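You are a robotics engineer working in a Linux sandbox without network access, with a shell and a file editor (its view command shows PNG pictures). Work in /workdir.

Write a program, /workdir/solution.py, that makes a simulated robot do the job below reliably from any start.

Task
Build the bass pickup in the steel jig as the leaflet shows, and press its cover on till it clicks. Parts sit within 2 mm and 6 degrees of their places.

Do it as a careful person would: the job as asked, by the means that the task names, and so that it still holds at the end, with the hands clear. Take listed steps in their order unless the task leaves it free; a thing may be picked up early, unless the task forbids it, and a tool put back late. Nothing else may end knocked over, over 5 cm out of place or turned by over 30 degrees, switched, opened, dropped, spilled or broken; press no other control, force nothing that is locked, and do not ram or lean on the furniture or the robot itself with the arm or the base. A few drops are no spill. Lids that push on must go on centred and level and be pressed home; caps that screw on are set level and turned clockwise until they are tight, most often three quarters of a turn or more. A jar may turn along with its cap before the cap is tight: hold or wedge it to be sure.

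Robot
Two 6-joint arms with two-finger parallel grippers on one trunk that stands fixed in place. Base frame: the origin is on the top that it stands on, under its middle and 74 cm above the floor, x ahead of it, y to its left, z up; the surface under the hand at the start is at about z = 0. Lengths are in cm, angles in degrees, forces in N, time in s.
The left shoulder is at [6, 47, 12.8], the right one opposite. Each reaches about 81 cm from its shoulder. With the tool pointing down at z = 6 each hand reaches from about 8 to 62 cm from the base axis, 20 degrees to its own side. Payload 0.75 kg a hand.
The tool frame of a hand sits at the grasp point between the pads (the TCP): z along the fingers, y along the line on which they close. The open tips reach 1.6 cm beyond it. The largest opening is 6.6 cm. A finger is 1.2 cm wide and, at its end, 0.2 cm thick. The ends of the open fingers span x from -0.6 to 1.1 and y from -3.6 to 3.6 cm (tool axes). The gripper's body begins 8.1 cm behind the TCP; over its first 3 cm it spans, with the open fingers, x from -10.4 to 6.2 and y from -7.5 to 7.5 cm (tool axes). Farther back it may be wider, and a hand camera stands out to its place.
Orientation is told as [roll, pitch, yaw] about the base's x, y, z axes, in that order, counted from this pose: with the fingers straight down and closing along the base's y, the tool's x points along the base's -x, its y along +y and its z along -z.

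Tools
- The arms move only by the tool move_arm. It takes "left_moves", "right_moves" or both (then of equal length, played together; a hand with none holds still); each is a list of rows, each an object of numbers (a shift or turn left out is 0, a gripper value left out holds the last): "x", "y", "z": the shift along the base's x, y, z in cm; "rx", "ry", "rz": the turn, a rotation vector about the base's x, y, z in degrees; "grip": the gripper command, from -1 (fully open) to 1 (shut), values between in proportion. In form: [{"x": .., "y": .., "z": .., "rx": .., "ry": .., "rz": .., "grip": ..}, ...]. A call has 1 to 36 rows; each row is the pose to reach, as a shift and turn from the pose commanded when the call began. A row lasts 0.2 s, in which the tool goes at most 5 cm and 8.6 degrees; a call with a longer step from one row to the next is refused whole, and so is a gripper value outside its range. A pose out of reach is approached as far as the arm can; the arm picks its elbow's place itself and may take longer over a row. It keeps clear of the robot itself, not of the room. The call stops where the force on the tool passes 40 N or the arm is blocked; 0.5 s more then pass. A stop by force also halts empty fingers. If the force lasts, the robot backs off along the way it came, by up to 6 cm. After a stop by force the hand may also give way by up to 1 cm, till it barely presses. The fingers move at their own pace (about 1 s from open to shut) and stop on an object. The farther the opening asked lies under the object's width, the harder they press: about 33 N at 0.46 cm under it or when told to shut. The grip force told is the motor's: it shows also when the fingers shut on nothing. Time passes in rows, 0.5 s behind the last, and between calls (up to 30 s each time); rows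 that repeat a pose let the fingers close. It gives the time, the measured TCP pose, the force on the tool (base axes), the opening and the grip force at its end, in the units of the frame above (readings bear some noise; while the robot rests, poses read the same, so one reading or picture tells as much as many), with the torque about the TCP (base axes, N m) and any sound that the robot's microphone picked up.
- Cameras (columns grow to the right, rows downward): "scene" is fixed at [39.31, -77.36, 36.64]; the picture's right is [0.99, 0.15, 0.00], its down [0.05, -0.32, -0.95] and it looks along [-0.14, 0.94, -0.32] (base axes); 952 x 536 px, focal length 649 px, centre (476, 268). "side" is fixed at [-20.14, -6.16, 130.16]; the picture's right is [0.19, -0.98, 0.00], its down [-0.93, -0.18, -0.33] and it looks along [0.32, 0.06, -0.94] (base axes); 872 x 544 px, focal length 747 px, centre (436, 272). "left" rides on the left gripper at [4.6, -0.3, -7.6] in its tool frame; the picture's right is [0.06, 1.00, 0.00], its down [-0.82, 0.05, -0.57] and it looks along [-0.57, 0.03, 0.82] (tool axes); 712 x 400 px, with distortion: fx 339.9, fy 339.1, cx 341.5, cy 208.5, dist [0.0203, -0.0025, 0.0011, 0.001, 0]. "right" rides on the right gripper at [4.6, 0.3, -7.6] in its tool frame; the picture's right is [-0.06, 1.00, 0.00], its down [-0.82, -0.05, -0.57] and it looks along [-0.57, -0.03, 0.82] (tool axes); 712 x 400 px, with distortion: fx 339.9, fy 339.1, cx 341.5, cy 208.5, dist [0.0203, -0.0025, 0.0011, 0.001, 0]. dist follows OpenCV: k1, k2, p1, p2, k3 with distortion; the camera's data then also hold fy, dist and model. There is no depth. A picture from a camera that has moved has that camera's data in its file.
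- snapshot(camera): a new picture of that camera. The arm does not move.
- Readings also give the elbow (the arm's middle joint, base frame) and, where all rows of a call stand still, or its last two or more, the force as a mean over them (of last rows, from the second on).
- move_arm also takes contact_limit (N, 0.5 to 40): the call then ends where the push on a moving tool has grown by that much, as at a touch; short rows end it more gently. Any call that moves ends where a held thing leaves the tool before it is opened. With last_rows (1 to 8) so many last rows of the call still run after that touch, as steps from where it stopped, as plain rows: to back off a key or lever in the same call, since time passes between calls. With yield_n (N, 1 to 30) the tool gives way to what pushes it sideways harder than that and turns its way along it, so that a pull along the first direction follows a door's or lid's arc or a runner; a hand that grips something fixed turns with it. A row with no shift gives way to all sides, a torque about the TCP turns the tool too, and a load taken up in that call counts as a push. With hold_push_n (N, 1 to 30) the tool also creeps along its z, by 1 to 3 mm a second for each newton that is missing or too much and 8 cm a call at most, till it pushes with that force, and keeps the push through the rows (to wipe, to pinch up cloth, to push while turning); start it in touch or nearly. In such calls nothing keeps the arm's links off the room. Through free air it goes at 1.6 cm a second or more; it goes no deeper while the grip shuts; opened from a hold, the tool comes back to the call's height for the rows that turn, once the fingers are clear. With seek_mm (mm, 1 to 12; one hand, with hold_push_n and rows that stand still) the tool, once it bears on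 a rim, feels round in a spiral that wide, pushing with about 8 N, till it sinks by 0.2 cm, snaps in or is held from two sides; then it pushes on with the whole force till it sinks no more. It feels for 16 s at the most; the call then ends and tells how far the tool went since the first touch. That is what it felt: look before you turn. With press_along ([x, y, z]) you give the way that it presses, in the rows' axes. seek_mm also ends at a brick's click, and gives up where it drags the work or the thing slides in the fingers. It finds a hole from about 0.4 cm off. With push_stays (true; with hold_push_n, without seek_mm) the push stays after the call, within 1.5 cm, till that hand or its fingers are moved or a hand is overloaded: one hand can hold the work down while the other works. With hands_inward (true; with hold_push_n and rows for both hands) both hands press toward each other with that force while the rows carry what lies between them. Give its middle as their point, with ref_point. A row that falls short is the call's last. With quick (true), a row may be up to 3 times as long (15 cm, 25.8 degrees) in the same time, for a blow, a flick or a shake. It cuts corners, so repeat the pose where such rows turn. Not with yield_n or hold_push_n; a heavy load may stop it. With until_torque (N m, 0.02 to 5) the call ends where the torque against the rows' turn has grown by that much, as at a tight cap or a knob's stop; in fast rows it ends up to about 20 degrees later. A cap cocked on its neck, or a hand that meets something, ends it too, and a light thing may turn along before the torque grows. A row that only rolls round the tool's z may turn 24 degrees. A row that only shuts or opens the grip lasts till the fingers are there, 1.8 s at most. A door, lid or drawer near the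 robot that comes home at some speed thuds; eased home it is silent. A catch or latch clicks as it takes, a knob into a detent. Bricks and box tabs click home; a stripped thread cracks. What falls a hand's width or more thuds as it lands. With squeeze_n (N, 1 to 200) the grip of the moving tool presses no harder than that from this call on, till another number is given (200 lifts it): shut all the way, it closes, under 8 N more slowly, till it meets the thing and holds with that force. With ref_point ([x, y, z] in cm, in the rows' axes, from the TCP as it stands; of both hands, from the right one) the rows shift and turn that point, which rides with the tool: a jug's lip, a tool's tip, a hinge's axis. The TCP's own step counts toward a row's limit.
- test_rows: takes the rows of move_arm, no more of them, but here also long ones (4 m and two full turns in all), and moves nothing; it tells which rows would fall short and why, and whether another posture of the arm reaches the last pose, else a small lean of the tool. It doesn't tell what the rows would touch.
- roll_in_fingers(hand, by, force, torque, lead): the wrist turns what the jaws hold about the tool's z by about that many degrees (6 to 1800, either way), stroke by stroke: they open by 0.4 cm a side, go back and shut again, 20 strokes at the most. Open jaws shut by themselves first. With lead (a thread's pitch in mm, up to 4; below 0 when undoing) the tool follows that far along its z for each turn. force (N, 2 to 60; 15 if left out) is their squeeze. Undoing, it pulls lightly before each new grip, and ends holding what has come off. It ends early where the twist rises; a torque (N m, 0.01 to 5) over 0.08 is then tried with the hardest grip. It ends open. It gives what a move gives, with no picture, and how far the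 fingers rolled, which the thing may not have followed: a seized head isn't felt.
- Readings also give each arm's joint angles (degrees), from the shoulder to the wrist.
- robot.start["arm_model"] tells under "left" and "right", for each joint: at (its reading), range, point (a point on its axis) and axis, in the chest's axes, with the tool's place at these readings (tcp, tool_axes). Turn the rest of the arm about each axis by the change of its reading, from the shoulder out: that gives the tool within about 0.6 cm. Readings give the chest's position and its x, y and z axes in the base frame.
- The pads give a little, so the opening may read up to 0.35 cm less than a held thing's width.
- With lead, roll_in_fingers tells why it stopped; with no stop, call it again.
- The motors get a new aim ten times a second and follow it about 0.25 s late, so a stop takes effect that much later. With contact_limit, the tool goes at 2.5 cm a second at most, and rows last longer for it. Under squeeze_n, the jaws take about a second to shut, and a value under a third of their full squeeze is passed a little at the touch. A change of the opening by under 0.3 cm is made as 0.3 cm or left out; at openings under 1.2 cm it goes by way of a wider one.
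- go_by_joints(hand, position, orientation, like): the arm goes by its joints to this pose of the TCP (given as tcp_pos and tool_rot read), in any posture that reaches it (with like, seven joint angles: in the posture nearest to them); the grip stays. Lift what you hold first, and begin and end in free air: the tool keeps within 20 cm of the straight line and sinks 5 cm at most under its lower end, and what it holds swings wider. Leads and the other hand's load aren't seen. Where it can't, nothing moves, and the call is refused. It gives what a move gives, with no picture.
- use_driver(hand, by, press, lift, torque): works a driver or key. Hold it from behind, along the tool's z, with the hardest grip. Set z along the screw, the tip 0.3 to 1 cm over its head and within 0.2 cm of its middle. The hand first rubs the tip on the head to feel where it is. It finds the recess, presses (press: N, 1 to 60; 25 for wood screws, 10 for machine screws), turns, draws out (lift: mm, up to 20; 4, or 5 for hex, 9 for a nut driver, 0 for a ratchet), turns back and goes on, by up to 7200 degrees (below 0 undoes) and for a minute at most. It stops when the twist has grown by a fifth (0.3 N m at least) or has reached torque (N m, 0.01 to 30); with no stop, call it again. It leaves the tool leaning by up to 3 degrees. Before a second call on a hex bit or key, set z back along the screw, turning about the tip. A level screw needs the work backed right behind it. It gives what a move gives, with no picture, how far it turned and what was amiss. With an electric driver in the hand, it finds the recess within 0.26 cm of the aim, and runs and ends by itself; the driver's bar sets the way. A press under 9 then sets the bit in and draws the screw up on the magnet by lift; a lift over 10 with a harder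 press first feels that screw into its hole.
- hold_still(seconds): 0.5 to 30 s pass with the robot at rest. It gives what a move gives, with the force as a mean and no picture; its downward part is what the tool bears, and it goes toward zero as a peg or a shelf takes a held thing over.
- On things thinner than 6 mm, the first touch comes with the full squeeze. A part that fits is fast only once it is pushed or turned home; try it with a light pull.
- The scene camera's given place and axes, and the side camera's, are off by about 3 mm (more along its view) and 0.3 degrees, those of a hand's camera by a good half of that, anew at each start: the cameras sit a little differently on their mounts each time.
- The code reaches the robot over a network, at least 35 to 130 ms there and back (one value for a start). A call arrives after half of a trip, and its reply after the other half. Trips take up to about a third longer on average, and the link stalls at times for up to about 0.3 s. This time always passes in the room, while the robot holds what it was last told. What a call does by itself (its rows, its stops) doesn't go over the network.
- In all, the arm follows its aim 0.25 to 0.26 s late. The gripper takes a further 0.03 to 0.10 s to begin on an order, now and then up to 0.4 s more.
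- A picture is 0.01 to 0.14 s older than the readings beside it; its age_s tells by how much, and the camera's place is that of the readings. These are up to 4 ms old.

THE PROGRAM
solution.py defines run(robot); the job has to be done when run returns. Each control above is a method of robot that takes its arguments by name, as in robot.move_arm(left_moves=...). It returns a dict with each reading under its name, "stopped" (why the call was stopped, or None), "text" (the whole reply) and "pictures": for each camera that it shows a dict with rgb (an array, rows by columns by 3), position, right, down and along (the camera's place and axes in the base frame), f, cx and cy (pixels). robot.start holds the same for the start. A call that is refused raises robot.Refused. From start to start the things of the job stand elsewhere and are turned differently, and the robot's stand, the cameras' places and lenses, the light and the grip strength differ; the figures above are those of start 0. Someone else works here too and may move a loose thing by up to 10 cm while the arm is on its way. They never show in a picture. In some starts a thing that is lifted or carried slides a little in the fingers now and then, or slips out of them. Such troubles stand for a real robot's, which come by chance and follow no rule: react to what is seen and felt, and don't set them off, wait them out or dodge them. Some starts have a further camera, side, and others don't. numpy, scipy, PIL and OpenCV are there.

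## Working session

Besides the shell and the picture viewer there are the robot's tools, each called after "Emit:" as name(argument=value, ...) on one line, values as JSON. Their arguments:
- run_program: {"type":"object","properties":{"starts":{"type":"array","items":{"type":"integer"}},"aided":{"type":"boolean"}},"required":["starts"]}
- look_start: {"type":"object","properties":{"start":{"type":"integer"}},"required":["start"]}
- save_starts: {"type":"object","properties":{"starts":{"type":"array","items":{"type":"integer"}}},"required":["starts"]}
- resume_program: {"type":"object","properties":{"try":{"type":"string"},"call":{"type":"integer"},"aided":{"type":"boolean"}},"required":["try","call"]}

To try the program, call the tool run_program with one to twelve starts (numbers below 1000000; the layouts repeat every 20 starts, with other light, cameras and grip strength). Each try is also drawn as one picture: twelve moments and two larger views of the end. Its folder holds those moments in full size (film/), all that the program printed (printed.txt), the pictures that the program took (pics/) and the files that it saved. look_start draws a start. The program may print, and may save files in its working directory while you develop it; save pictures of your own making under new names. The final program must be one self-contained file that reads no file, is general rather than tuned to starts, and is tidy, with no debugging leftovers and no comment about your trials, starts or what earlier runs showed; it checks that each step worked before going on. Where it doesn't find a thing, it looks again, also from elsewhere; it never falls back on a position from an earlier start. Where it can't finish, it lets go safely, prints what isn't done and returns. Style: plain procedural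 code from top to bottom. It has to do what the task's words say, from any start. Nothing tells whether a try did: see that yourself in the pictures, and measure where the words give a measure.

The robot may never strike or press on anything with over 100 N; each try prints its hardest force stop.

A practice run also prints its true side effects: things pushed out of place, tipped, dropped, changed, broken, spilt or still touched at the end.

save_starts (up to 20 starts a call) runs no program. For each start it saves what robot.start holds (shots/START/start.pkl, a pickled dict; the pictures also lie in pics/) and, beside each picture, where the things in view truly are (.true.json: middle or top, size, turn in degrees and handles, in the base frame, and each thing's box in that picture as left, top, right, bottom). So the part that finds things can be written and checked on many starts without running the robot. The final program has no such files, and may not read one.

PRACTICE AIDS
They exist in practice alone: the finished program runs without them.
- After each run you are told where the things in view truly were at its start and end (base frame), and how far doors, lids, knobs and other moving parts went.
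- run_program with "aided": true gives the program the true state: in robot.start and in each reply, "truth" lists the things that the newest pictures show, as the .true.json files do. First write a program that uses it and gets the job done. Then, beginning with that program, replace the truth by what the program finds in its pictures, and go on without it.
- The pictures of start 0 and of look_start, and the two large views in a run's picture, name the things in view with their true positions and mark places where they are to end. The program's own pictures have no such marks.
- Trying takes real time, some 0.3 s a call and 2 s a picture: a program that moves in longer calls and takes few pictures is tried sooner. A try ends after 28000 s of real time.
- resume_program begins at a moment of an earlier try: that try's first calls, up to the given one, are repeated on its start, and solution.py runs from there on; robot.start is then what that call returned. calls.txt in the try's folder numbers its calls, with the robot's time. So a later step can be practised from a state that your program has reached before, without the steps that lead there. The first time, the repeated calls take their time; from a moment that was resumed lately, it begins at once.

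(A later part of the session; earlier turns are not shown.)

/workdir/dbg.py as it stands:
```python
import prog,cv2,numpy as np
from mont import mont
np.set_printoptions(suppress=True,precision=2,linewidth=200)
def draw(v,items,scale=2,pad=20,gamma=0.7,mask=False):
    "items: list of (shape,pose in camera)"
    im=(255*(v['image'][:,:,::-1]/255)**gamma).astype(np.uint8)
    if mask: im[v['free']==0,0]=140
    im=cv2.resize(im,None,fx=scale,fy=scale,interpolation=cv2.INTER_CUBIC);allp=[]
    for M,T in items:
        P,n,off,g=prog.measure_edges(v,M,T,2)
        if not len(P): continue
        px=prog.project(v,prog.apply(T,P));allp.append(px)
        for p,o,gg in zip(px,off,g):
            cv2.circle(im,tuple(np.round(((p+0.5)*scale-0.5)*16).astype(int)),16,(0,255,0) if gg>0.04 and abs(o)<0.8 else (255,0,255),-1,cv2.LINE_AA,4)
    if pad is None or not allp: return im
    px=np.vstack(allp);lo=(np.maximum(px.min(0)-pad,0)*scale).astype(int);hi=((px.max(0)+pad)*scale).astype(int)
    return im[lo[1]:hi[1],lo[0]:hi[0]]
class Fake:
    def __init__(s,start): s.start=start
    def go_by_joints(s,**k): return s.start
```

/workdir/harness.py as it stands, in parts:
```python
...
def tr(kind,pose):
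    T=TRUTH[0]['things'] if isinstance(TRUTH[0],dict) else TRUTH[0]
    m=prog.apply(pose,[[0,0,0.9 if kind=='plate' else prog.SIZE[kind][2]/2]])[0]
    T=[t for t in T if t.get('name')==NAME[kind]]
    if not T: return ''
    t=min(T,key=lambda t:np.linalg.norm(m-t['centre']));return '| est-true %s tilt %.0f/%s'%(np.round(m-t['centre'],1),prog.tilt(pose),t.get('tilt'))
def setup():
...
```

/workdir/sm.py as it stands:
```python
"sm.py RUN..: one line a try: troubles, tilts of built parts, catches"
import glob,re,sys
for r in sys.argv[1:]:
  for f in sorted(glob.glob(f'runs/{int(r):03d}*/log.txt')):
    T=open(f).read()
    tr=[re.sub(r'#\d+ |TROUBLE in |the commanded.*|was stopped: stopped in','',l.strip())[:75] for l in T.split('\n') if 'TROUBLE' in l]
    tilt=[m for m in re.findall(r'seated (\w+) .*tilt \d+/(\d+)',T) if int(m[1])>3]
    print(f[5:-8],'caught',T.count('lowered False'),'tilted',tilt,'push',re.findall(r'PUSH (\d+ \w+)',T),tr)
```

```bash
cd /workdir; cat solution.py; rm -rf parts_c14; cp -r parts parts_c14; python3 sm.py 68; for s in 210 220 221 222 228 231 234; do head -n1 runs/068_start$s/log.txt; done; grep -n "TROUBLE\|PART pole\|over jig\|searched" runs/068_start210/log.txt | cut -c1-170
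```

```text
import sys;sys.path.insert(0,'/workdir')
import harness
def run(robot): harness.go(harness.Tinted(robot))
068_start206 caught 1 tilted [] push ['22 snap'] ['258 v45 release_height the bar is held so that the fingers have no room']
068_start210 caught 3 tilted [] push [] ['389 v70 approach the pole is not where it was', '450 v78 inspect the pole does not sit in its seat', '956 v147 approach the pole is not where it was', '1153 v180 approach the pole is not where it was']
068_start213 caught 0 tilted [] push ['22 snap'] []
068_start220 caught 0 tilted [] push ['22 snap'] ['578 v98 pick_up the fingers missed the pole']
068_start221 caught 0 tilted [] push ['22 snap'] ['719 v119 approach the pole is not where it was']
068_start222 caught 0 tilted [] push ['22 snap'] ['515 v89 approach the pole is not where it was']
068_start228 caught 1 tilted [] push ['22 snap'] ['610 v112 approach the pole is not where it was']
068_start231 caught 0 tilted [] push ['22 snap'] ['518 v93 approach the pole is not where it was']
068_start234 caught 1 tilted [] push ['22 snap'] ['569 v91 see_held the pole cannot be made out in the fingers']
068_start235 caught 0 tilted [] push ['22 snap'] []
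068_start237 caught 0 tilted [] push ['22 snap'] []
068_start238 caught 0 tilted [] push ['22 snap'] ['271 v47 send the left arm  row 7 (left hand): the held thing left the tool;', '350 v58 send the left arm  row 7 (left hand): the held thing left the tool;']
0 TINT [((-0.11, -0.26, 4.5), [1.07, 0.92, 0.82]), ((-0.16, -0.13, 5.0), [1.3, 1.22, 1.28])]
0 TINT [((-0.35, -0.08, 5.15), [1.39, 1.57, 1.81]), ((-0.16, -0.13, 5.0), [1.19, 1.12, 1.21])]
0 TINT [((-0.11, -0.26, 5.15), [1.76, 1.57, 1.48]), ((-0.22, -0.18, 5.3), [1.57, 1.57, 1.62])]
0 TINT [((-0.11, -0.26, 5.15), [1.81, 1.57, 1.35]), ((-0.16, -0.13, 5.0), [1.44, 1.29, 1.28])]
0 TINT [((-0.11, -0.26, 5.15), [1.8, 1.57, 1.42]), ((-0.11, -0.26, 4.5), [0.82, 0.74, 0.68])]
0 TINT [((-0.22, -0.18, 5.3), [1.58, 1.57, 1.53]), ((-0.35, -0.08, 5.15), [1.21, 1.34, 1.41])]
0 TINT [((-0.16, -0.13, 5.0), [1.54, 1.45, 1.57]), ((-0.22, -0.18, 5.3), [1.48, 1.57, 1.7])]
84: 367 #185 v66 PART pole 0
88: 389 #195 v70 TROUBLE in approach the pole is not where it was
89: 389 #195 v70 PART pole 0
111: 450 #224 v78  over jig pole [] []
112: 450 #224 v78 TROUBLE in inspect the pole does not sit in its seat
113: 450 #224 v78 PART pole 0
141: 540 #273 v93 PART pole 1
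165: 622 #317 v105 PART pole 2
179: 673 #343 v112 PART pole 3
193: 723 #369 v119 PART pole 4
217: 788 #407 v131 PART pole 5
224: 820 #420 v133 PART pole 5
238: 875 #447 v140 PART pole 6
245: 919 #466 v142 PART pole 6
256: 948 #476 v145  over jig pole [] [0, 1, 2, 3, 4, 5]
258: 956 #480 v147 TROUBLE in approach the pole is not where it was
259: 956 #480 v147 PART pole 6
266:1002 #499 v149 PART pole 6
282:1057 #528 v157 PART pole 7
292:1078 #534 v159  over jig pole [] [0, 1, 2, 3, 4, 5, 6]
293:1139 #571 v177  searched ('pole', 1) co[41.6 -7.3  2.2]0.94 po[26.  24.8  1.8]0.89
294:1139 #571 v177 PART pole 7
297:1153 #578 v180 TROUBLE in approach the pole is not where it was
298:1153 #578 v180 PART pole 7
308:1164 #582 v182  over jig pole [] [0, 1, 2, 3, 4, 5, 6]
309:1258 #640 v210  searched ('pole', 2) co[41.6 -7.3  2.2]0.94
310:1258 #640 v210 PART pole 7
320:1269 #644 v212  over jig pole [] [0, 1, 2, 3, 4, 5, 6]
321:1359 #702 v240  searched ('pole', 3) co[41.5 -7.4  2.2]0.94
322:1359 #702 v240 PART pole 7
```

```bash
cd /workdir; sed -n 84,166p runs/068_start210/log.txt | sed 's/off \[[^]]*\]//; s/  */ /g; s/est-true/e-t/' | cut -c1-210; python3 lg.py 68 210 1.6:200:40:520:260 71 72 73 74 75 76 77 78 84
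```

```text
 367 #185 v66 PART pole 0
 379 #189 v67 again 0.04 pole [ 41.3 -17.24 1.3 ] sh 0.00/0 | e-t [-0.2 -0.2 -0.5] tilt 0/0
 382 #191 v68 again inf pole [ 41.3 -17.24 1.3 ] sh 0.00/0 | e-t [ 3.8 -0.1 -0.5] tilt 0/0
 389 #195 v70 looked about [ 41.3 -17.24 1.3 ] co[41.8 -7.1 2.3]0.92 ly[24.9 -3. 0.5]0.92 po[ 18. -25.3 0.9]0.92 po[ 21.5 -23.3 0.9]0.92 po[ 25.1 -26.8 0.8]0.93 po[ 37.2 -17.2 1.2]0.94 po[ 49.6 -15.8 1.1]0.94 l
 389 #195 v70 TROUBLE in approach the pole is not where it was
 389 #195 v70 PART pole 0
 401 #199 v71 again 0.10 pole [ 37.21 -17.33 1.23] sh 0.00/0 | e-t [-0.3 -0.2 -0.6] tilt 0/0
 404 #201 v72 again 0.06 pole [ 37.19 -17.37 1.27] sh 0.00/0 | e-t [-0.3 -0.3 -0.5] tilt 0/0
 410 #204 v72 settle mm [-0.9 -0.6 0.1] [0. 0.1 0. ]
 412 #205 v72 picked right w 0.8 pinch [-0.09 0. 1.29] axis [-0.14 0. -0.99] q [ 46. 20. 104. -6. 51. -130.]
 426 #210 v73 held mm [ 1.8 0.1 -0. ] deg [ 0. 0. -0.] sh 0.45/45 pinch [-0.27 -0.01 1.29] w 0.8
 426 #210 v73 aim side 2.27 h 2.31 top 0.45 0.18 work [ 0.3 -0.5 0.1] sh 0.78/170 | e-t [-0.2 -0.5 -0.7] tilt 0/0 F [1.8, 3.1, 1.4]
 430 #213 v74 aim side 0.04 h 1.39 top 0.61 -0.06 work [ 0.1 -0.4 0.5] sh 0.78/129 | e-t [-0.2 -0.5 -0.7] tilt 0/1 F [2.9, 6.9, 4.8]
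 430 #213 v74 lift 0.20
 432 #215 v75 aim side 0.03 h 0.67 top 0.56 0.04 work [ 0.1 -0.2 0.8] sh 0.81/127 | e-t [-0.2 -0.5 -0.6] tilt 0/0 F [2.8, 5.3, 4.9]
 432 #215 v75 lowered True 0.85
 434 #217 v76 aim side 0.14 h 0.58 top 0.54 -0.07 work [ 0.2 -0.3 -0.1] sh 0.71/109 | e-t [-0.1 -0.4 -0.7] tilt 0/0 F [7.0, 11.7, 13.7]
 434 #217 v76 lowered True 0.20
 443 #221 v77 hole [-2.7 1.18] False
 450 #224 v78 hole [-2.7 1.18] False
 450 #224 v78 hole [-0.9 1.18] False
 450 #224 v78 hole [0.9 1.18] False
 450 #224 v78 hole [2.7 1.18] False
 450 #224 v78 hole [-2.7 -1.18] False
 450 #224 v78 hole [-0.9 -1.18] False
 450 #224 v78 hole [ 0.9 -1.18] False
 450 #224 v78 hole [ 2.7 -1.18] False
 450 #224 v78 over jig pole [] []
 450 #224 v78 TROUBLE in inspect the pole does not sit in its seat
 450 #224 v78 PART pole 0
 464 #228 v79 again 0.30 pole [ 49.42 -15.79 1.32] sh 0.00/0 | e-t [-0.1 -0.2 -0.5] tilt 0/0
 467 #230 v80 again 0.09 pole [ 49.36 -15.79 1.38] sh 0.00/0 | e-t [-0.1 -0.2 -0.4] tilt 0/0
 472 #233 v80 settle mm [0.7 0.5 0.8] [-0.1 0. 0.1]
 474 #234 v80 picked right w 0.8 pinch [0.08 0. 1.22] axis [-0.14 0. -0.99] q [ 37. 35. 75. -2. 61. -158.]
 489 #239 v81 held mm [ 1.4 -0. 0. ] deg [ 0. 0. -0.] sh 0.78/45 pinch [-0.07 0. 1.22] w 0.8
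 489 #239 v81 aim side 2.19 h 2.45 top 0.78 0.14 work [ 0.6 -0.8 0.8] sh 0.67/170 | e-t [-0.2 -0.2 0.1] tilt 0/0 F [4.3, 7.5, 2.3]
 494 #242 v82 aim side 0.29 h 2.98 top 0.85 -0.00 work [ 0.6 -0.5 0.4] sh 0.66/135 | e-t [-0.2 -0.2 0. ] tilt 1/1 F [8.5, 13.1, 17.7]
 497 #244 v83 aim side 0.33 h 2.95 top 0.80 -0.00 work [ 0.5 -0.5 0.4] sh 0.67/137 | e-t [-0.2 -0.1 -0. ] tilt 1/1 F [9.1, 14.5, 18.7]
 500 #246 v84 aim side 0.39 h 2.97 top 0.83 -0.00 work [ 0.5 -0.4 0.2] sh 0.71/139 | e-t [-0.2 -0.2 -0. ] tilt 1/1 F [7.0, 12.4, 18.8]
 502 #247 v84 lift 0.28
 504 #249 v85 held mm [ 0. -0. 0.] deg [-0. -0. 0.] sh 0.84/45 pinch [-0.07 0. 1.22] w 0.8
 504 #249 v85 aim side 2.33 h 2.07 top 0.84 0.00 work [ 0.7 -0.7 1.2] sh 0.74/170 | e-t [-0.2 -0.2 0. ] tilt 0/1 F [4.8, 7.8, 0.8]
 510 #253 v86 aim side 0.13 h 1.94 top 0.87 -0.02 work [ 0.3 -0.2 0.1] sh 0.78/103 | e-t [-0.2 -0.2 0.1] tilt 0/0 F [-6.0, -11.1, 5.9]
 510 #253 v86 lift 0.28
 513 #255 v87 aim side 0.25 h 1.92 top 0.84 -0.02 work [ 0.4 -0.1 -0.2] sh 0.75/108 | e-t [-0.2 -0.1 0. ] tilt 1/1 F [7.4, 12.3, 19.5]
 516 #256 v87 lowered False 0.85
 518 #258 v88 held mm [ 0. -0. 0.] deg [-0. -0. 0.] sh 0.82/45 pinch [-0.07 0. 1.22] w 0.8
 518 #258 v88 aim side 2.33 h 2.35 top 0.82 0.00 work [ 0.4 -0.6 0.7] sh 0.69/169 | e-t [-0.2 -0.2 0. ] tilt 0/0 F [-1.7, -3.8, -1.9]
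 522 #261 v89 aim side 0.19 h 1.20 top 0.89 -0.01 work [ 0.4 -0.1 0.8] sh 0.80/134 | e-t [-0.2 -0.2 0.1] tilt 1/1 F [-9.3, -16.1, -0.6]
 525 #263 v89 settle mm [-1. -1.3 -4.3] [-0.2 0.1 -0.1]
 525 #264 v90 aim side 0.15 h 2.31 top 0.87 -0.02 work [ 0.4 -0.5 0.5] sh 0.80/142 | e-t [-0.1 -0.2 0.1] tilt 0/0 F [-6.5, -11.4, -2.2]
 525 #264 v90 lift 0.28
 528 #266 v91 aim side 0.02 h 0.57 top 0.80 -0.01 work [ 0.3 -0.2 0.6] sh 0.79/124 | e-t [-0.2 -0.1 0. ] tilt 1/1 F [2.4, 4.1, 4.7]
 528 #266 v91 lowered True 0.85
 532 #269 v92 aim side 0.07 h 0.27 top 0.82 -0.02 work [ 0.3 -0.7 0.6] sh 0.68/124 | e-t [-0.2 -0.2 0. ] tilt 0/0 F [5.3, 8.5, 10.2]
 532 #269 v92 lowered True 0.28
 540 #273 v93 hole [-2.7 1.18] True
 540 #273 v93 PART pole 1
 555 #278 v94 again 0.12 pole [48.04 -9.83 1.41] sh 0.00/0 | e-t [-0.3 -0.1 -0.4] tilt 0/0
 559 #280 v95 again 0.05 pole [48.02 -9.86 1.44] sh 0.00/0 | e-t [-0.3 -0.2 -0.4] tilt 0/0
 568 #286 v95 settle mm [ 0.7 -0.4 0.8] [ 0.3 -0.3 -0. ]
 570 #287 v95 picked right w 0.8 pinch [0.06 0. 1.27] axis [-0.27 0. -0.96] q [ 44. 36. 74. -8. 55. -147.]
 585 #292 v96 held mm [1. 0. 0.] deg [ 0. 0. -0.] sh 0.91/46 pinch [-0.04 -0. 1.27] w 0.8
 585 #292 v96 aim side 2.28 h 2.89 top 0.91 0.10 work [ 0. -0.5 0.5] sh 0.80/174 | e-t [-0.2 -0.2 0.1] tilt 0/1 F [-5.3, -10.4, -1.7]
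 590 #295 v97 aim side 0.22 h 2.02 top 0.80 0.01 work [ 0.3 -0.1 0.7] sh 0.80/188 | e-t [-0.1 -0.2 0.1] tilt 1/1 F [7.7, 15.8, 13.9]
 594 #297 v97 settle mm [-0.1 1. -2.2] [-0. 0.1 0.1]
 594 #298 v98 aim side 0.11 h 2.07 top 0.84 0.01 work [0.4 0.1 0.7] sh 0.77/183 | e-t [-0.2 -0.1 0.1] tilt 0/1 F [-9.6, -15.7, -2.1]
 594 #298 v98 lift 0.28
 596 #300 v99 aim side 0.53 h 2.02 top 0.89 0.00 work [ 0.5 -0.4 0.4] sh 0.76/190 | e-t [-0.2 -0.1 0.1] tilt 1/1 F [4.0, 10.6, 15.8]
 599 #301 v99 lowered False 0.85
 602 #303 v100 held mm [ 0.1 -0. -0. ] deg [-0. 0. -0.] sh 0.89/46 pinch [-0.04 0. 1.27] w 0.8
 602 #303 v100 aim side 2.16 h 2.06 top 0.89 0.01 work [-0.2 -0.5 0.4] sh 0.79/163 | e-t [-0.2 -0.2 0.1] tilt 0/1 F [0.2, 0.0, -0.9]
 606 #306 v101 aim side 0.13 h 1.25 top 0.91 0.00 work [ 0.1 -0.2 0.6] sh 0.75/174 | e-t [-0.2 -0.2 0.1] tilt 1/1 F [0.3, 3.4, 4.1]
 610 #308 v101 settle mm [ 0.8 1. -0.3] [ 0.1 0.1 -0.3]
 610 #309 v102 aim side 0.06 h 1.81 top 0.87 0.00 work [0. 0.4 1.3] sh 0.70/180 | e-t [-0.2 -0.2 0.1] tilt 0/0 F [-7.6, -10.6, -2.4]
 610 #309 v102 lift 0.28
 612 #311 v103 aim side 0.03 h 0.75 top 0.87 -0.00 work [-0.2 0. 0.5] sh 0.63/175 | e-t [-0.2 -0.1 0.1] tilt 0/1 F [2.7, 4.1, 4.2]
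 612 #311 v103 lowered True 0.85
 614 #313 v104 aim side 0.02 h 0.32 top 0.87 0.00 work [ 0.2 -0.4 0.3] sh 0.63/135 | e-t [-0.2 -0.2 0.1] tilt 0/0 F [7.2, 13.3, 11.3]
 614 #313 v104 lowered True 0.28
 622 #317 v105 hole [-0.9 1.18] True
 622 #317 v105 PART pole 2
 633 #321 v106 again 0.08 pole [ 25.13 -26.82 0.82] sh 0.00/0 | e-t [-0.4 -0.2 -0.1] tilt 0/0
```

View /workdir/tmp/v.png

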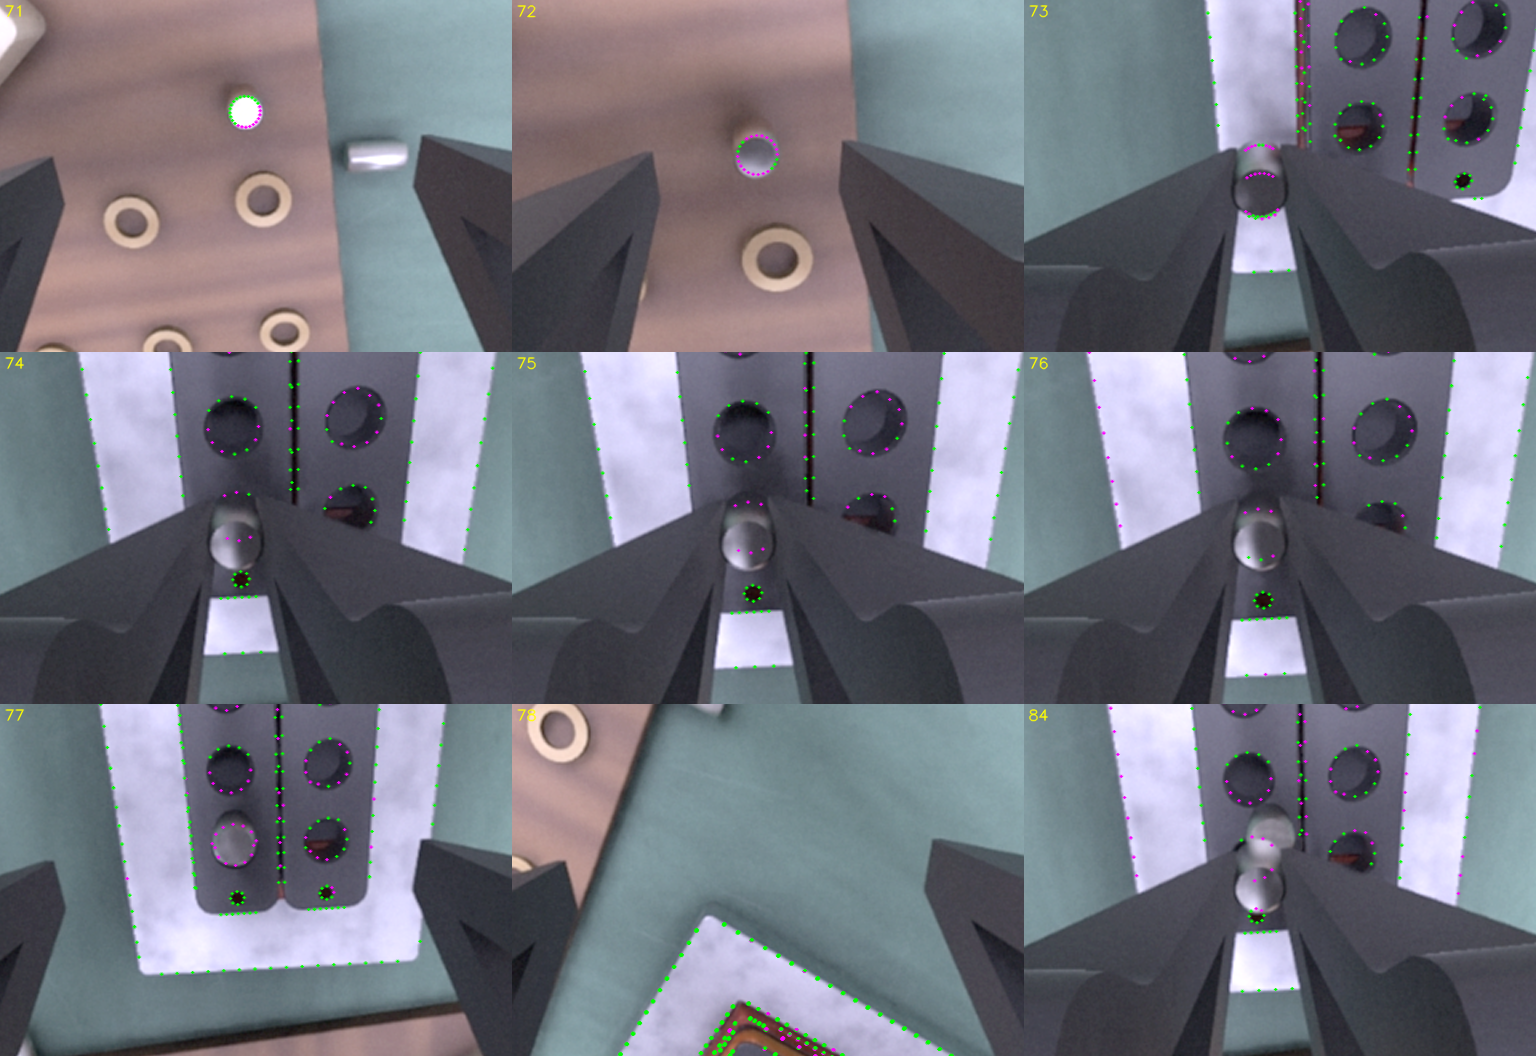

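```bash
cd /workdir; ls; wc -l parts/*.py; head -c 3000 runs/068_start210/log.txt 2>/dev/null || ls runs | tail
```

```text
__pycache__
ba.py
build.py
cr.py
dbg.py
dev.py
dev_wrapper.py
e1.py
e2.py
e3.py
e4.py
e5.py
e6.py
ed.py
ev.py
exp1.py
final_v1.py
harness.py
kin.py
kin0.py
lastpics.py
lf.sh
lg.py
models.py
mont.py
mot.py
parts
parts_c11
parts_c12
parts_c12b
parts_c13
parts_c14
parts_c5
parts_c8
parts_c9
parts_old
pics
plot.py
prog.py
prog_v1.py
runs
shots
sm.py
solution.py
st.py
start0
sv.py
t1.py
t10.py
t11.py
t12.py
t13.py
t14.py
t15.py
t16.py
t17.py
t18.py
t19.py
t2.py
t20.py
t21.py
t22.py
t23.py
t24.py
t25.py
t26.py
t27.py
t28.py
t29.py
t3.py
t30.py
t31.py
t32.py
t33.py
t34.py
t35.py
t36.py
t37.py
t38.py
t39.py
t4.py
t40.py
t41.py
t42.py
t43.py
t44.py
t45.py
t46.py
t47.py
t48.py
t49.py
t5.py
t50.py
t51.py
t52.py
t53.py
t54.py
t55.py
t56.py
t57.py
t58.py
t59.py
t6.py
t60.py
t61.py
t62.py
t63.py
t64.py
t65.py
t66.py
t67.py
t68.py
t69.py
t7.py
t70.py
t71.py
t72.py
t73.py
t74.py
t75.py
t76.py
t77.py
t78.py
t79.py
t8.py
t80.py
t81.py
t82.py
t83.py
t84.py
t85.py
t86.py
t87.py
t88.py
t89.py
t9.py
tint_wrapper.py
tmp
vis.py
x_dip.py
  185 parts/p1_geometry.py
  199 parts/p2_motion.py
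  317 parts/p3_vision.py
  311 parts/p4_finder.py
  259 parts/p5_planning.py
   97 parts/p6_survey.py
  664 parts/p7_build.py
 2032 total
0 TINT [((-0.11, -0.26, 4.5), [1.07, 0.92, 0.82]), ((-0.16, -0.13, 5.0), [1.3, 1.22, 1.28])]
 141 #75 v29 survey jig [34.8   7.86 90.05] leaflet [ 53.2 -13.5  30. ] [(array([37.12, 27.  ]), 90, array([ 8.62, 12.5 ]))] [6, 5] co[41.8 -7.1  2.5]0.92 pl[47.6 26.7  1.4]0.94 co[26.7 37.4  1.3]0.90 co[37.4 21.8  1.6]0.90 ba[27.4 27.2  1.7]0.87 ba[31.9 27.1  1.9]0.84 ly[24.9 -3.   0.5]0.92 po[ 18.  -25.3   0.9]0.92 po[ 21.5 -23.3   0.9]0.92 po[ 25.1 -26.8   0.9]0.92 po[ 37.3 -17.3   1.2]0.93 po[ 41.3 -17.3   1.3]0.95 po[ 49.7 -15.8   1.2]0.94 ly[ 35.2 -21.4   0.4]0.94
 141 #75 v29 PART plate 0
 163 #77 v30   again 0.09 plate [47.59 26.64  1.35] sh 0.97/237 | est-true [-0.1 -0.3 -0.1] tilt 1/0
 167 #79 v31   again 0.05 plate [47.58 26.6   1.37] sh 0.93/236 | est-true [-0.1 -0.3 -0.1] tilt 1/0
 172 #82 v31    settle mm [ 0.7 -0.5 -0.3] [-0.1 -0.2 -0.2]
 174 #83 v31  picked left w 4.52 pinch [-4.05  0.    0.63] axis [-0.  0. -1.] q [ 21.  26.  93.   1.  61. -70.]
 181 #86 v32    held mm [-0.1  0.2  1.7] deg [0.3 0.3 0.2] sh 0.92/228 pinch [-4.04 -0.01  0.44] w 4.52
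 188 #88 v33    held mm [-0.2 -0.   0.3] deg [-0.1  0.2 -0.1] sh 0.96/228 pinch [-4.02 -0.01  0.4 ] w 4.52
 188 #88 v33   aim side 0.15 h 1.22  work [-0.2  0.4  0.8] off [0. 0.] sh 0.97/61 | est-true [-0.3 -0.2  0.1] tilt 0/1 F [5.9, -7.3, 0.8]
 190 #90 v34    held mm [ 0.1  0.  -0.1] deg [ 0. -0.  0.] sh 0.94/228 pinch [-4.03 -0.01  0.41] w 4.52
 190 #90 v34   aim side 0.21 h 0.40  work [-0.2  0.1  0.8] off [0. 0.] sh 0.96/71 | est-true [-0.2 -0.2  0. ] tilt 1/1 F [-3.6, 5.7, 2.3]
 193 #92 v34    settle mm [0.9 0.1 2. ] [-0.1 -0.1  0. ]
 193 #93 v35    held mm [-0.1 -0.   0.1] deg [-0.1  0.1 -0. ] sh 0.94/228 pinch [-4.02 -0.01  0.39] w 4.52
 193 #93 v35   aim side 0.09 h 0.50  work [-0.   0.2  0.9] off [0. 0.] sh 0.99/70 | est-true [-0.2 -0.1  0. ] tilt 0/0 F [-5.5, 7.7, -2.2]
 193 #93 v35    lift 0.00
 196 #95 v36    held mm [-0.  0.  0.] deg [-0.  0. -0.] sh 0.96/228 pinch [-4.02 -0.02  0.39] w 4.52
 196 #95 v36   aim side 0.07 h 0.09  work [0.1 0.2 0.8] off [0. 0.] sh 1.00/57 | est-true [-0.3 -0.1  0.1] tilt 0/0 F [0.9, 0.1, 5.7]
 196 #95 v36   lowered True 0.00
 203 #99 v37  seated plate mm [0.2 0.1 0.1] deg [-0.1 -0.2 -0.1] sh 1.00/78 | est-true [-0.2 -0.1  0.1] tilt 0/0
 203 #99 v37 PART bar 0
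 209 #101 v38   again 0.05 bar [27.37 27.25  1.74] sh 0.95/54 | est-true [-0.2 -0.1 -0.3] tilt 0/0
 213 #103 v39   again 0.18 bar [27.36 27.2   1.91] sh 0.96/54 | est-true [-0.2 -0.1 -0.1] tilt 1/0
 219 #106 v39    settle mm [0.2 0.5 0.1] [0.1 0.  0.2]
 221 #107 v39  picked left w 1.08 pinch [-0.05  0.    0.43] axis [-0.  0. -1.] q [ 43.   0. 130.  -1.  50. 132.]
 224 #109 v40    held mm [-0.2  0.1  1.1] deg [ 0.3 -0.1 -0.1] sh 0.97/37 pinch [-0.03 -0.01  0.33] w 1.08
 228 #111 v41    held mm [-0.   0.   0.2] deg [-0.2  0.3 -0. ] sh 1.00/38 pinch [-0.03 -0.01  0.31] w 1.08
 228 #111 v41   aim side 0.13 h 1.25  work [-0.4  0.4  0.8] off [0.1 0.2] sh 0.97/60 | est-true [-0.2 -0.2  0. ] tilt 0/0 F [0.
```

```bash
cd /workdir; cat parts/p4_finder.py
```

```text
# ---------------------------------------------------------------- finding things

CELL = 0.25
MAP_X, MAP_Y = np.arange(-6, 64, CELL), np.arange(-52, 52, CELL)
BOARD, RACK = 0.9, 1.6
LEAFLET_LEAN = 0.65
GREY = 0.27, 0.17
COLOUR = {"jig": "steel", "plate": "red", "cover": "pale", "coil": "dull", "bar": "dull", "upright coil": "copper"}
NEEDED = {"cover": 1, "plate": 1, "coil": 2, "bar": 2, "pole": 8}
ROUNDED = ("pole", "lying pole", "upright coil")
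HALF_TURN = turn(2, 180)


def colours(view):
    """Masks of the kinds of surface in a view, judged against the table's green. Glare counts as grey."""
    if "colours" not in view["cache"]:
        smooth = cv2.GaussianBlur(view["image"], (0, 0), 1.0)
        logs = np.log(smooth + 6)
        tone = np.dstack([logs[..., 0] - logs[..., 1], logs[..., 2] - logs[..., 1], logs[..., 1]])
        table = (tone[..., 0] < -0.03) & (tone[..., 0] + tone[..., 1] < -0.27) & (view["free"] > 0)
        if table.sum() > 4000:
            arms[view["hand"]]["table tone"] = np.median(tone[table], 0)
        red, blue, light = np.moveaxis(tone - arms[view["hand"]]["table tone"], -1, 0)
        red[np.median(smooth, 2) > 232], blue[smooth[..., 2] > 245] = GREY
        grey = (blue > 0.09) & (red > 0.1) & (red < 0.45)
        view["cache"]["colours"] = {
            "wood": (red > 0.42) & (red < 0.66) & (blue < 0.06) & (blue > -0.25),
            "red": (red > 0.72) & (blue > -0.27),
            "copper": (red > 0.6) & (blue < -0.2),
            "steel": grey & (light > -0.3),
            "polished": (abs(red - GREY[0]) < 0.11) & (blue > 0.04) & (light > -1),
            "dull": (grey & (light < 0.45)) | ((light < -0.9) & (red > 0.1)),
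            "pale": (red > 0.17) & (red < 0.42) & (blue > -0.15) & (light > 0.1)}
    return view["cache"]["colours"]


def top_view(view, colour, height):
    """A map of a level plane: 1 where it shows that colour, -1 where another, 0 where it is not seen."""
    x, y = grid(MAP_X, MAP_Y)
    seen = apply(invert(camera_pose(view)), np.c_[x, y, np.full(len(x), height)])
    pixels = project(view, seen)
    pixels[(seen[:, 2] < 3) | (np.linalg.norm(seen, axis=1) > 48)] = -9
    signs = ((colours(view)[colour] * 2.0 - 1) * view["free"]).astype(np.float32)
    return cv2.remap(signs, pixels.reshape(len(MAP_X), -1, 2).astype(np.float32), None, cv2.INTER_LINEAR)


def on_plane(view, pixels, height):
    """Where the rays through some pixels meet a level plane."""
    camera = camera_pose(view)
    matrix = np.array([[view["focal"][0], 0, view["centre"][0]], [0, view["focal"][1], view["centre"][1]], [0, 0, 1]])
    flat = cv2.undistortPoints(np.reshape(pixels, (-1, 1, 2)).astype(float), matrix, np.array(view["dist"], float))
    rays = np.c_[flat[:, 0], np.ones(len(flat))] @ camera[:3, :3].T
    return camera[:3, 3] + rays * (height - camera[2, 3]) / np.minimum(rays[:, 2:], -1e-3)


def on_table(x, y):
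    """Whether a place is clear of the leaflet and of the robot's own mast and feet."""
    foot, right, left = state["leaflet"]
    return (((x < foot - 0.5) | ((x < foot + 10) & ((y < right) | (y > left))))
            & (np.hypot(x, y) > 6.5) & (np.hypot(x - 6, abs(y) - 47) > 11.5))


def rectangles(view, kind, count, level):
    """The places and headings at which a patch of a part's colour and outline shows best."""
    length, width, height = SIZE[kind]
    plane = top_view(view, COLOUR[kind], level + {"jig": 0, "bar": RACK}.get(kind, 0.6) + height)
    plane *= on_table(MAP_X[:, None], MAP_Y)
    rows, columns = np.nonzero(plane > 0.5)
    if len(rows) * CELL ** 2 < 0.3 * length * width:
        return []
    reach = int(length / 2 / CELL) + 10
    top, left = max(rows.min() - reach, 0), max(columns.min() - reach, 0)
    plane = plane[top:rows.max() + reach, left:columns.max() + reach]
    x, y = np.mgrid[-reach:reach + 1, -reach:reach + 1] * CELL
    yaws, scores = np.arange(0, 180, 7.5), []
    for angle in np.radians(yaws):
        beyond = np.maximum(abs(x * np.cos(angle) + y * np.sin(angle)) - length / 2,
                            abs(y * np.cos(angle) - x * np.sin(angle)) - width / 2)
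        inside, around = beyond < 0, (beyond > 0.2) & (beyond < 0.8)
        kernel = 0.6 * inside / inside.sum() - 0.4 * around / around.sum()
        scores.append(cv2.filter2D(plane, -1, kernel.astype(np.float32), borderType=cv2.BORDER_CONSTANT))
    best, yaw = np.max(scores, 0), yaws[np.argmax(scores, 0)]
    peaks = np.argwhere((best == cv2.dilate(best, np.ones((9, 9)))) & (best > 0.42))
    peaks = sorted(peaks, key=lambda peak: -best[tuple(peak)])[:count]
    return [(MAP_X[top + i], MAP_Y[left + j], yaw[i, j]) for i, j in peaks]


def resting_poses(kind, x, y, yaw, level):
    """The ways in which a part may lie there: flat, or tipped over an edge."""
    flat = {"jig": (0,), "bar": (0, BOARD, RACK)}.get(kind, (0, BOARD))
    tips = (-30, -14, 14, 30) if level or kind == "coil" else (-13, 13) if kind in ("plate", "cover") else ()
    middle = SIZE[kind][2] / 2
    return [shift(x, y, level + z + middle) @ lean @ turn(2, yaw + twist) @ shift(z=-middle)
            for z, lean in [(z, np.eye(4)) for z in flat] + [(0.8, turn(axis, tip)) for axis in (0, 1) for tip in tips]
            for twist in (-4, 0, 4)]


def spread_of(kind, match):
    """How far a fitted pose may be off: by the fit itself and, the farther away, by the arm's errors."""
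    eye = invert(match["pose"])[:3, 3]
    length, angle = 0.02 + 0.0003 * eye @ eye, 0.0001 * eye @ eye
    spread = np.linalg.inv(match["knowledge"]) + np.diag([length] * 3 + [angle] * 3) ** 2
    if kind in ROUNDED:
        sight = unit(eye - [0, 0, SIZE[kind][2]])
        spread[:3, :3] += 0.4 * np.outer(sight, sight)
    return spread


def colour_shares(view, kind, pose, colour=None):
    """How much of a part's top at this pose has a colour, by default its own, and how much of what lies around it."""
    length, width, height = SIZE[kind]
    inside = edge_rectangle(DECK if kind == "plate" else height, length / 2 - 0.3, width / 2 - 0.3, 0.2)
    around = edge_rectangle(height, length / 2 + 0.8, width / 2 + 0.8, 0.2)
    shares = []
    for points in (inside, around):
        pixels = project(view, apply(pose, points[:, :3]))
        x, y = np.round(pixels[is_free(view, pixels)]).astype(int).T
        shares.append(colours(view)[colour or COLOUR[kind]][y, x].sum() / max(len(x), 1))
    return shares


def ground(point, margin=0):
    """The height of the table or of a board at a place, or within a margin of it."""
    near = [np.all(abs(invert(pose) @ [*point[:2], 0, 1])[:2] < half + margin) for pose, half in state["boards"]]
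    return BOARD if any(near) else 0


def spot_parts(view, kind, level=0):
    """The fits of all parts of a kind that show clearly in a view, on the table or at a level over it."""
    to_camera, found = invert(camera_pose(view)), []
    for x, y, yaw in rectangles(view, kind, 4 if COLOUR[kind] == "dull" else 2, level):
        poses = [to_camera @ pose for pose in resting_poses(kind, x, y, yaw, level)]
        radius = int(np.clip(550 / poses[0][2, 3], 14, 44))
        lean = 0.01 if kind == "bar" and not level else 0.25
        match = locate(view, MODELS[kind], poses, [1, 1, 0.8, lean, lean, 0.2], radius, 6, (0, 0, SIZE[kind][2]))
        inside, around = colour_shares(view, kind, match["pose"])
        if is_borne_out(match, kind, 0.72 if kind == "bar" else 0.62, 0.35) \
                and inside > 0.75 and around < (0.7 if level else 0.45):
            found.append(match)
    return found


def spot_poles(view, level=None):
    """The kinds and fits of the poles in a view: patches of polished steel, round if one stands, oblong if it lies.

    A pole that is known to rest at some level may show less cleanly.
    """
    to_camera, found, known = invert(camera_pose(view)), [], level is not None
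    mask = cv2.morphologyEx(colours(view)["polished"] * view["free"], cv2.MORPH_OPEN, np.ones((3, 3)))
    _, labels, stats, middles = cv2.connectedComponentsWithStats(mask)
    cut_off = labels[cv2.erode(view["free"], np.ones((5, 5)), borderValue=0) == 0]
    for label in np.setdiff1d(np.flatnonzero((stats[:, 4] > 30) & (stats[:, 4] < 4000)), cut_off):
        rows, columns = np.nonzero(labels == label)
        fullness = len(rows) / (4 * np.pi * np.sqrt(np.linalg.det(np.cov(rows, columns) + np.eye(2) / 12)))
        light = view["image"][rows, columns].mean(1)
        glints = np.percentile(light, 90) > min(1.3 * np.median(light), 245)
        for kind, top, (shortest, longest) in (("pole", 1.8, (0.33, 0.6)), ("lying pole", 0.7, (0.8, 1.25))):
            base = level if known else ground(on_plane(view, middles[label], top + BOARD / 2)[0])
            points = on_plane(view, np.c_[columns, rows], base + top)[:, :2]
            spreads, axes = np.linalg.eigh(np.cov(points.T))
            narrow, wide = 2 * np.sqrt(abs(spreads))
            clean = fullness > 0.84 if known else fullness > 0.925 and (glints or kind == "pole")
            if clean and 0.3 < narrow < 0.57 and shortest < wide < longest:
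                yaw = 0 if kind == "pole" else np.degrees(np.arctan2(axes[1, 1], axes[0, 1]))
                found.append((kind, {"pose": to_camera @ shift(*points.mean(0), base) @ turn(2, yaw), "share": fullness,
                                     "count": len(rows), "knowledge": np.diag([30.0, 30, 30, 100, 100, 20]) ** 2}))
    return found


def middle_of(thing):
    return (thing["pose"] @ [0, 0, SIZE[thing["kind"]][2] / 2, 1])[:3]


def covers(thing, point, margin):
    """Whether a point lies over a thing's outline."""
    local = invert(thing["pose"]) @ [*point[:2], middle_of(thing)[2], 1]
    return np.all(abs(local[:2]) < np.array(SIZE[thing["kind"]][:2]) / 2 + margin)


def forget(thing):
    state["things"] = [other for other in state["things"] if other is not thing]


def part_of(kind):
    """The kind of part, whichever way up it is."""
    return kind.split()[-1]


def loose(kind):
    return [thing for thing in state["things"] if part_of(thing["kind"]) == part_of(kind)]


def update(thing, pose, spread):
    """Merges a new measurement into what is known of a thing, or starts afresh if the two disagree."""
    if pose[:3, 0] @ thing["pose"][:3, 0] < 0:
        flip = np.diag([-1.0, -1, 1] * 2)
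        pose, spread = pose @ HALF_TURN, flip @ spread @ flip
    change = to_twist(invert(thing["pose"]) @ pose)
    weight = np.linalg.inv(thing["spread"] + spread)
    gain = thing["spread"] @ weight
    if change @ weight @ change < 30:
        pose = thing["pose"] @ from_twist(gain @ change)
        spread = (np.eye(6) - gain) @ thing["spread"] + np.diag([0.04] * 3 + [0.004] * 3) ** 2
    thing.update(pose=pose, spread=spread)
    for twin in loose(thing["kind"]):
        if twin is not thing and covers(thing, middle_of(twin), 0.1):
            forget(twin)


def missing(kind):
    return NEEDED[kind] - sum(built == kind for built, _ in state["built"])


def over_jig(point, margin):
    return covers({"kind": "jig", "pose": jig_pose()}, point, margin)


def is_sought(kind):
    """Whether to look for this kind of part. A coil is taken to stand on its edge only if one is lacking."""
    return missing("coil") > len(loose(kind)) if kind == "upright coil" else missing(kind)


def could_be_loose(thing):
    """Whether a find rests on the table or a board, off the jig, and is not just a patch on a longer part."""
    kind, middle = thing["kind"], middle_of(thing)
    longer = [other for other in state["things"]
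              if part_of(other["kind"]) != part_of(kind) and SIZE[other["kind"]][0] > SIZE[kind][0]]
    return (-0.8 < middle[2] - SIZE[kind][2] / 2 < ground(middle, 3) + 1.6 and on_table(*middle[:2])
            and not over_jig(middle, 0.2) and not any(covers(other, middle, 0) for other in longer))


def note_find(view, kind, match, skip):
    """Adds a part that shows in a view to the list of things, or merges it with the one that is known there."""
    new = {"kind": kind, "pose": camera_pose(view) @ match["pose"], "spread": spread_of(kind, match),
           "merit": merit(match)}
    if not could_be_loose(new):
        return
    old = next((thing for thing in loose(kind) if covers(thing, middle_of(new), 0.6)), None)
    if old is None or (old is not skip and old["kind"] != kind):
        forget(old)
        state["things"].append(new)
    elif old is not skip and new["merit"] > 0.8 * old["merit"]:
        update(old, new["pose"], new["spread"])
        old["merit"] = max(old["merit"], new["merit"])


def notice(views, skip=None):
    """Notes the loose parts that show in some views, but leaves what is known of one thing alone."""
    for sought in (*NEEDED, "upright coil"):
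        for view in views if is_sought(sought) else ():
            finds = spot_poles(view) if sought == "pole" else [(sought, match) for match in spot_parts(view, sought)]
            for kind, match in finds:
                note_find(view, kind, match, skip)


def map_table(views):
    """Finds the two boards and the foot of the leaflet that leans behind the jig."""
    square = np.ones((5, 5), np.uint8)
    bright = [np.maximum(top_view(view, "steel", 0), top_view(view, "pale", 0)) > 0.5 for view in views]
    paper = sum(cv2.morphologyEx(plane.astype(np.uint8), cv2.MORPH_OPEN, square) for plane in bright) > 0
    paper[MAP_X < state["jig"][0] + 8] = False
    rows = np.flatnonzero(paper[:, abs(MAP_Y - state["jig"][1]) < 9].sum(1) * CELL > 8)
    if len(rows):
        edge = MAP_Y[paper[rows[0]:rows[0] + 8].any(0) & (abs(MAP_Y - state["jig"][1]) < 32)]
        state["leaflet"] = MAP_X[rows[0]] - CELL, edge.min() - 0.5, edge.max() + 0.5
    planes = np.array([top_view(view, "wood", BOARD) for view in views])
    wood = ((planes > 0.5).sum(0) > 0.4 * (planes != 0).sum(0)) & (MAP_X < state["leaflet"][0])[:, None]
    wood = cv2.morphologyEx(cv2.morphologyEx(wood.astype(np.uint8), cv2.MORPH_OPEN, square), cv2.MORPH_CLOSE, square)
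    state["boards"] = []
    for side in (1, -1):
        rows, columns = np.nonzero(wood * ((MAP_Y - state["jig"][1]) * side > 0))
        if len(rows) * CELL ** 2 > 50:
            middle, size, yaw = cv2.minAreaRect(np.c_[MAP_X[rows], MAP_Y[columns]].astype(np.float32))
            state["boards"].append((shift(*middle) @ turn(2, yaw), np.array(size) / 2 + CELL / 2))


def weight_of(match, length, angle):
    spread = np.linalg.inv(match["knowledge"]) + np.diag([length] * 3 + [angle] * 3) ** 2
    return np.linalg.cholesky(np.linalg.inv(spread)).T


def sight_fingers(views):
    """Measures how the camera sits on the hand, from the fingers' outline against the brightest of some views."""
    hand, image = views[0]["hand"], np.max([view["image"] for view in views], 0)
    view = dict(views[0], image=image, free=np.ones_like(views[0]["free"]))
    match = max((fit(view, finger_model(view["opening"]), guess @ invert(arms[hand]["mount"]),
                     [0.3, 0.3, 0.4, 0.005, 0.005, 0.005], reaches=(14, 10, 6, 4, 3, 2, 2))
                 for guess in shift(*grid([-0.3, 0, 0.3], [-0.25, 0, 0.25]))), key=merit)
    if match["share"] > 0.75:
        arms[hand]["finger sightings"] = [(match["pose"], weight_of(match, 0.012, 0.01))]
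        arms[hand]["errors"][14:] = to_twist(invert(match["pose"] @ arms[hand]["mount"]))


def sight_jig(view):
    """Looks for the empty jig in a view and, if it shows, improves the calibration with it."""
    for match in sorted(spot_parts(view, "jig"), key=merit)[-1:]:
        pose = camera_pose(view) @ match["pose"]
        if abs(pose[2, 3]) > 3 or tilt(pose) > 12:
            return False
        if "jig" not in state:
            state["jig"] = np.array([pose[0, 3], pose[1, 3], heading(pose) % 180])
        if np.linalg.norm(pose[:2, 3] - state["jig"][:2]) > 7:
            return False
        if pose[:3, 0] @ jig_pose()[:3, 0] < 0:
            match = fit(view, MODELS["jig"], match["pose"] @ HALF_TURN, [1, 1, 1, 0.2, 0.2, 0.2], reaches=(2, 2))
        arms[view["hand"]]["jig sightings"].append((view["q"], match["pose"], weight_of(match, 0.03, 0.002)))
        calibrate()
        return True
    return False
```

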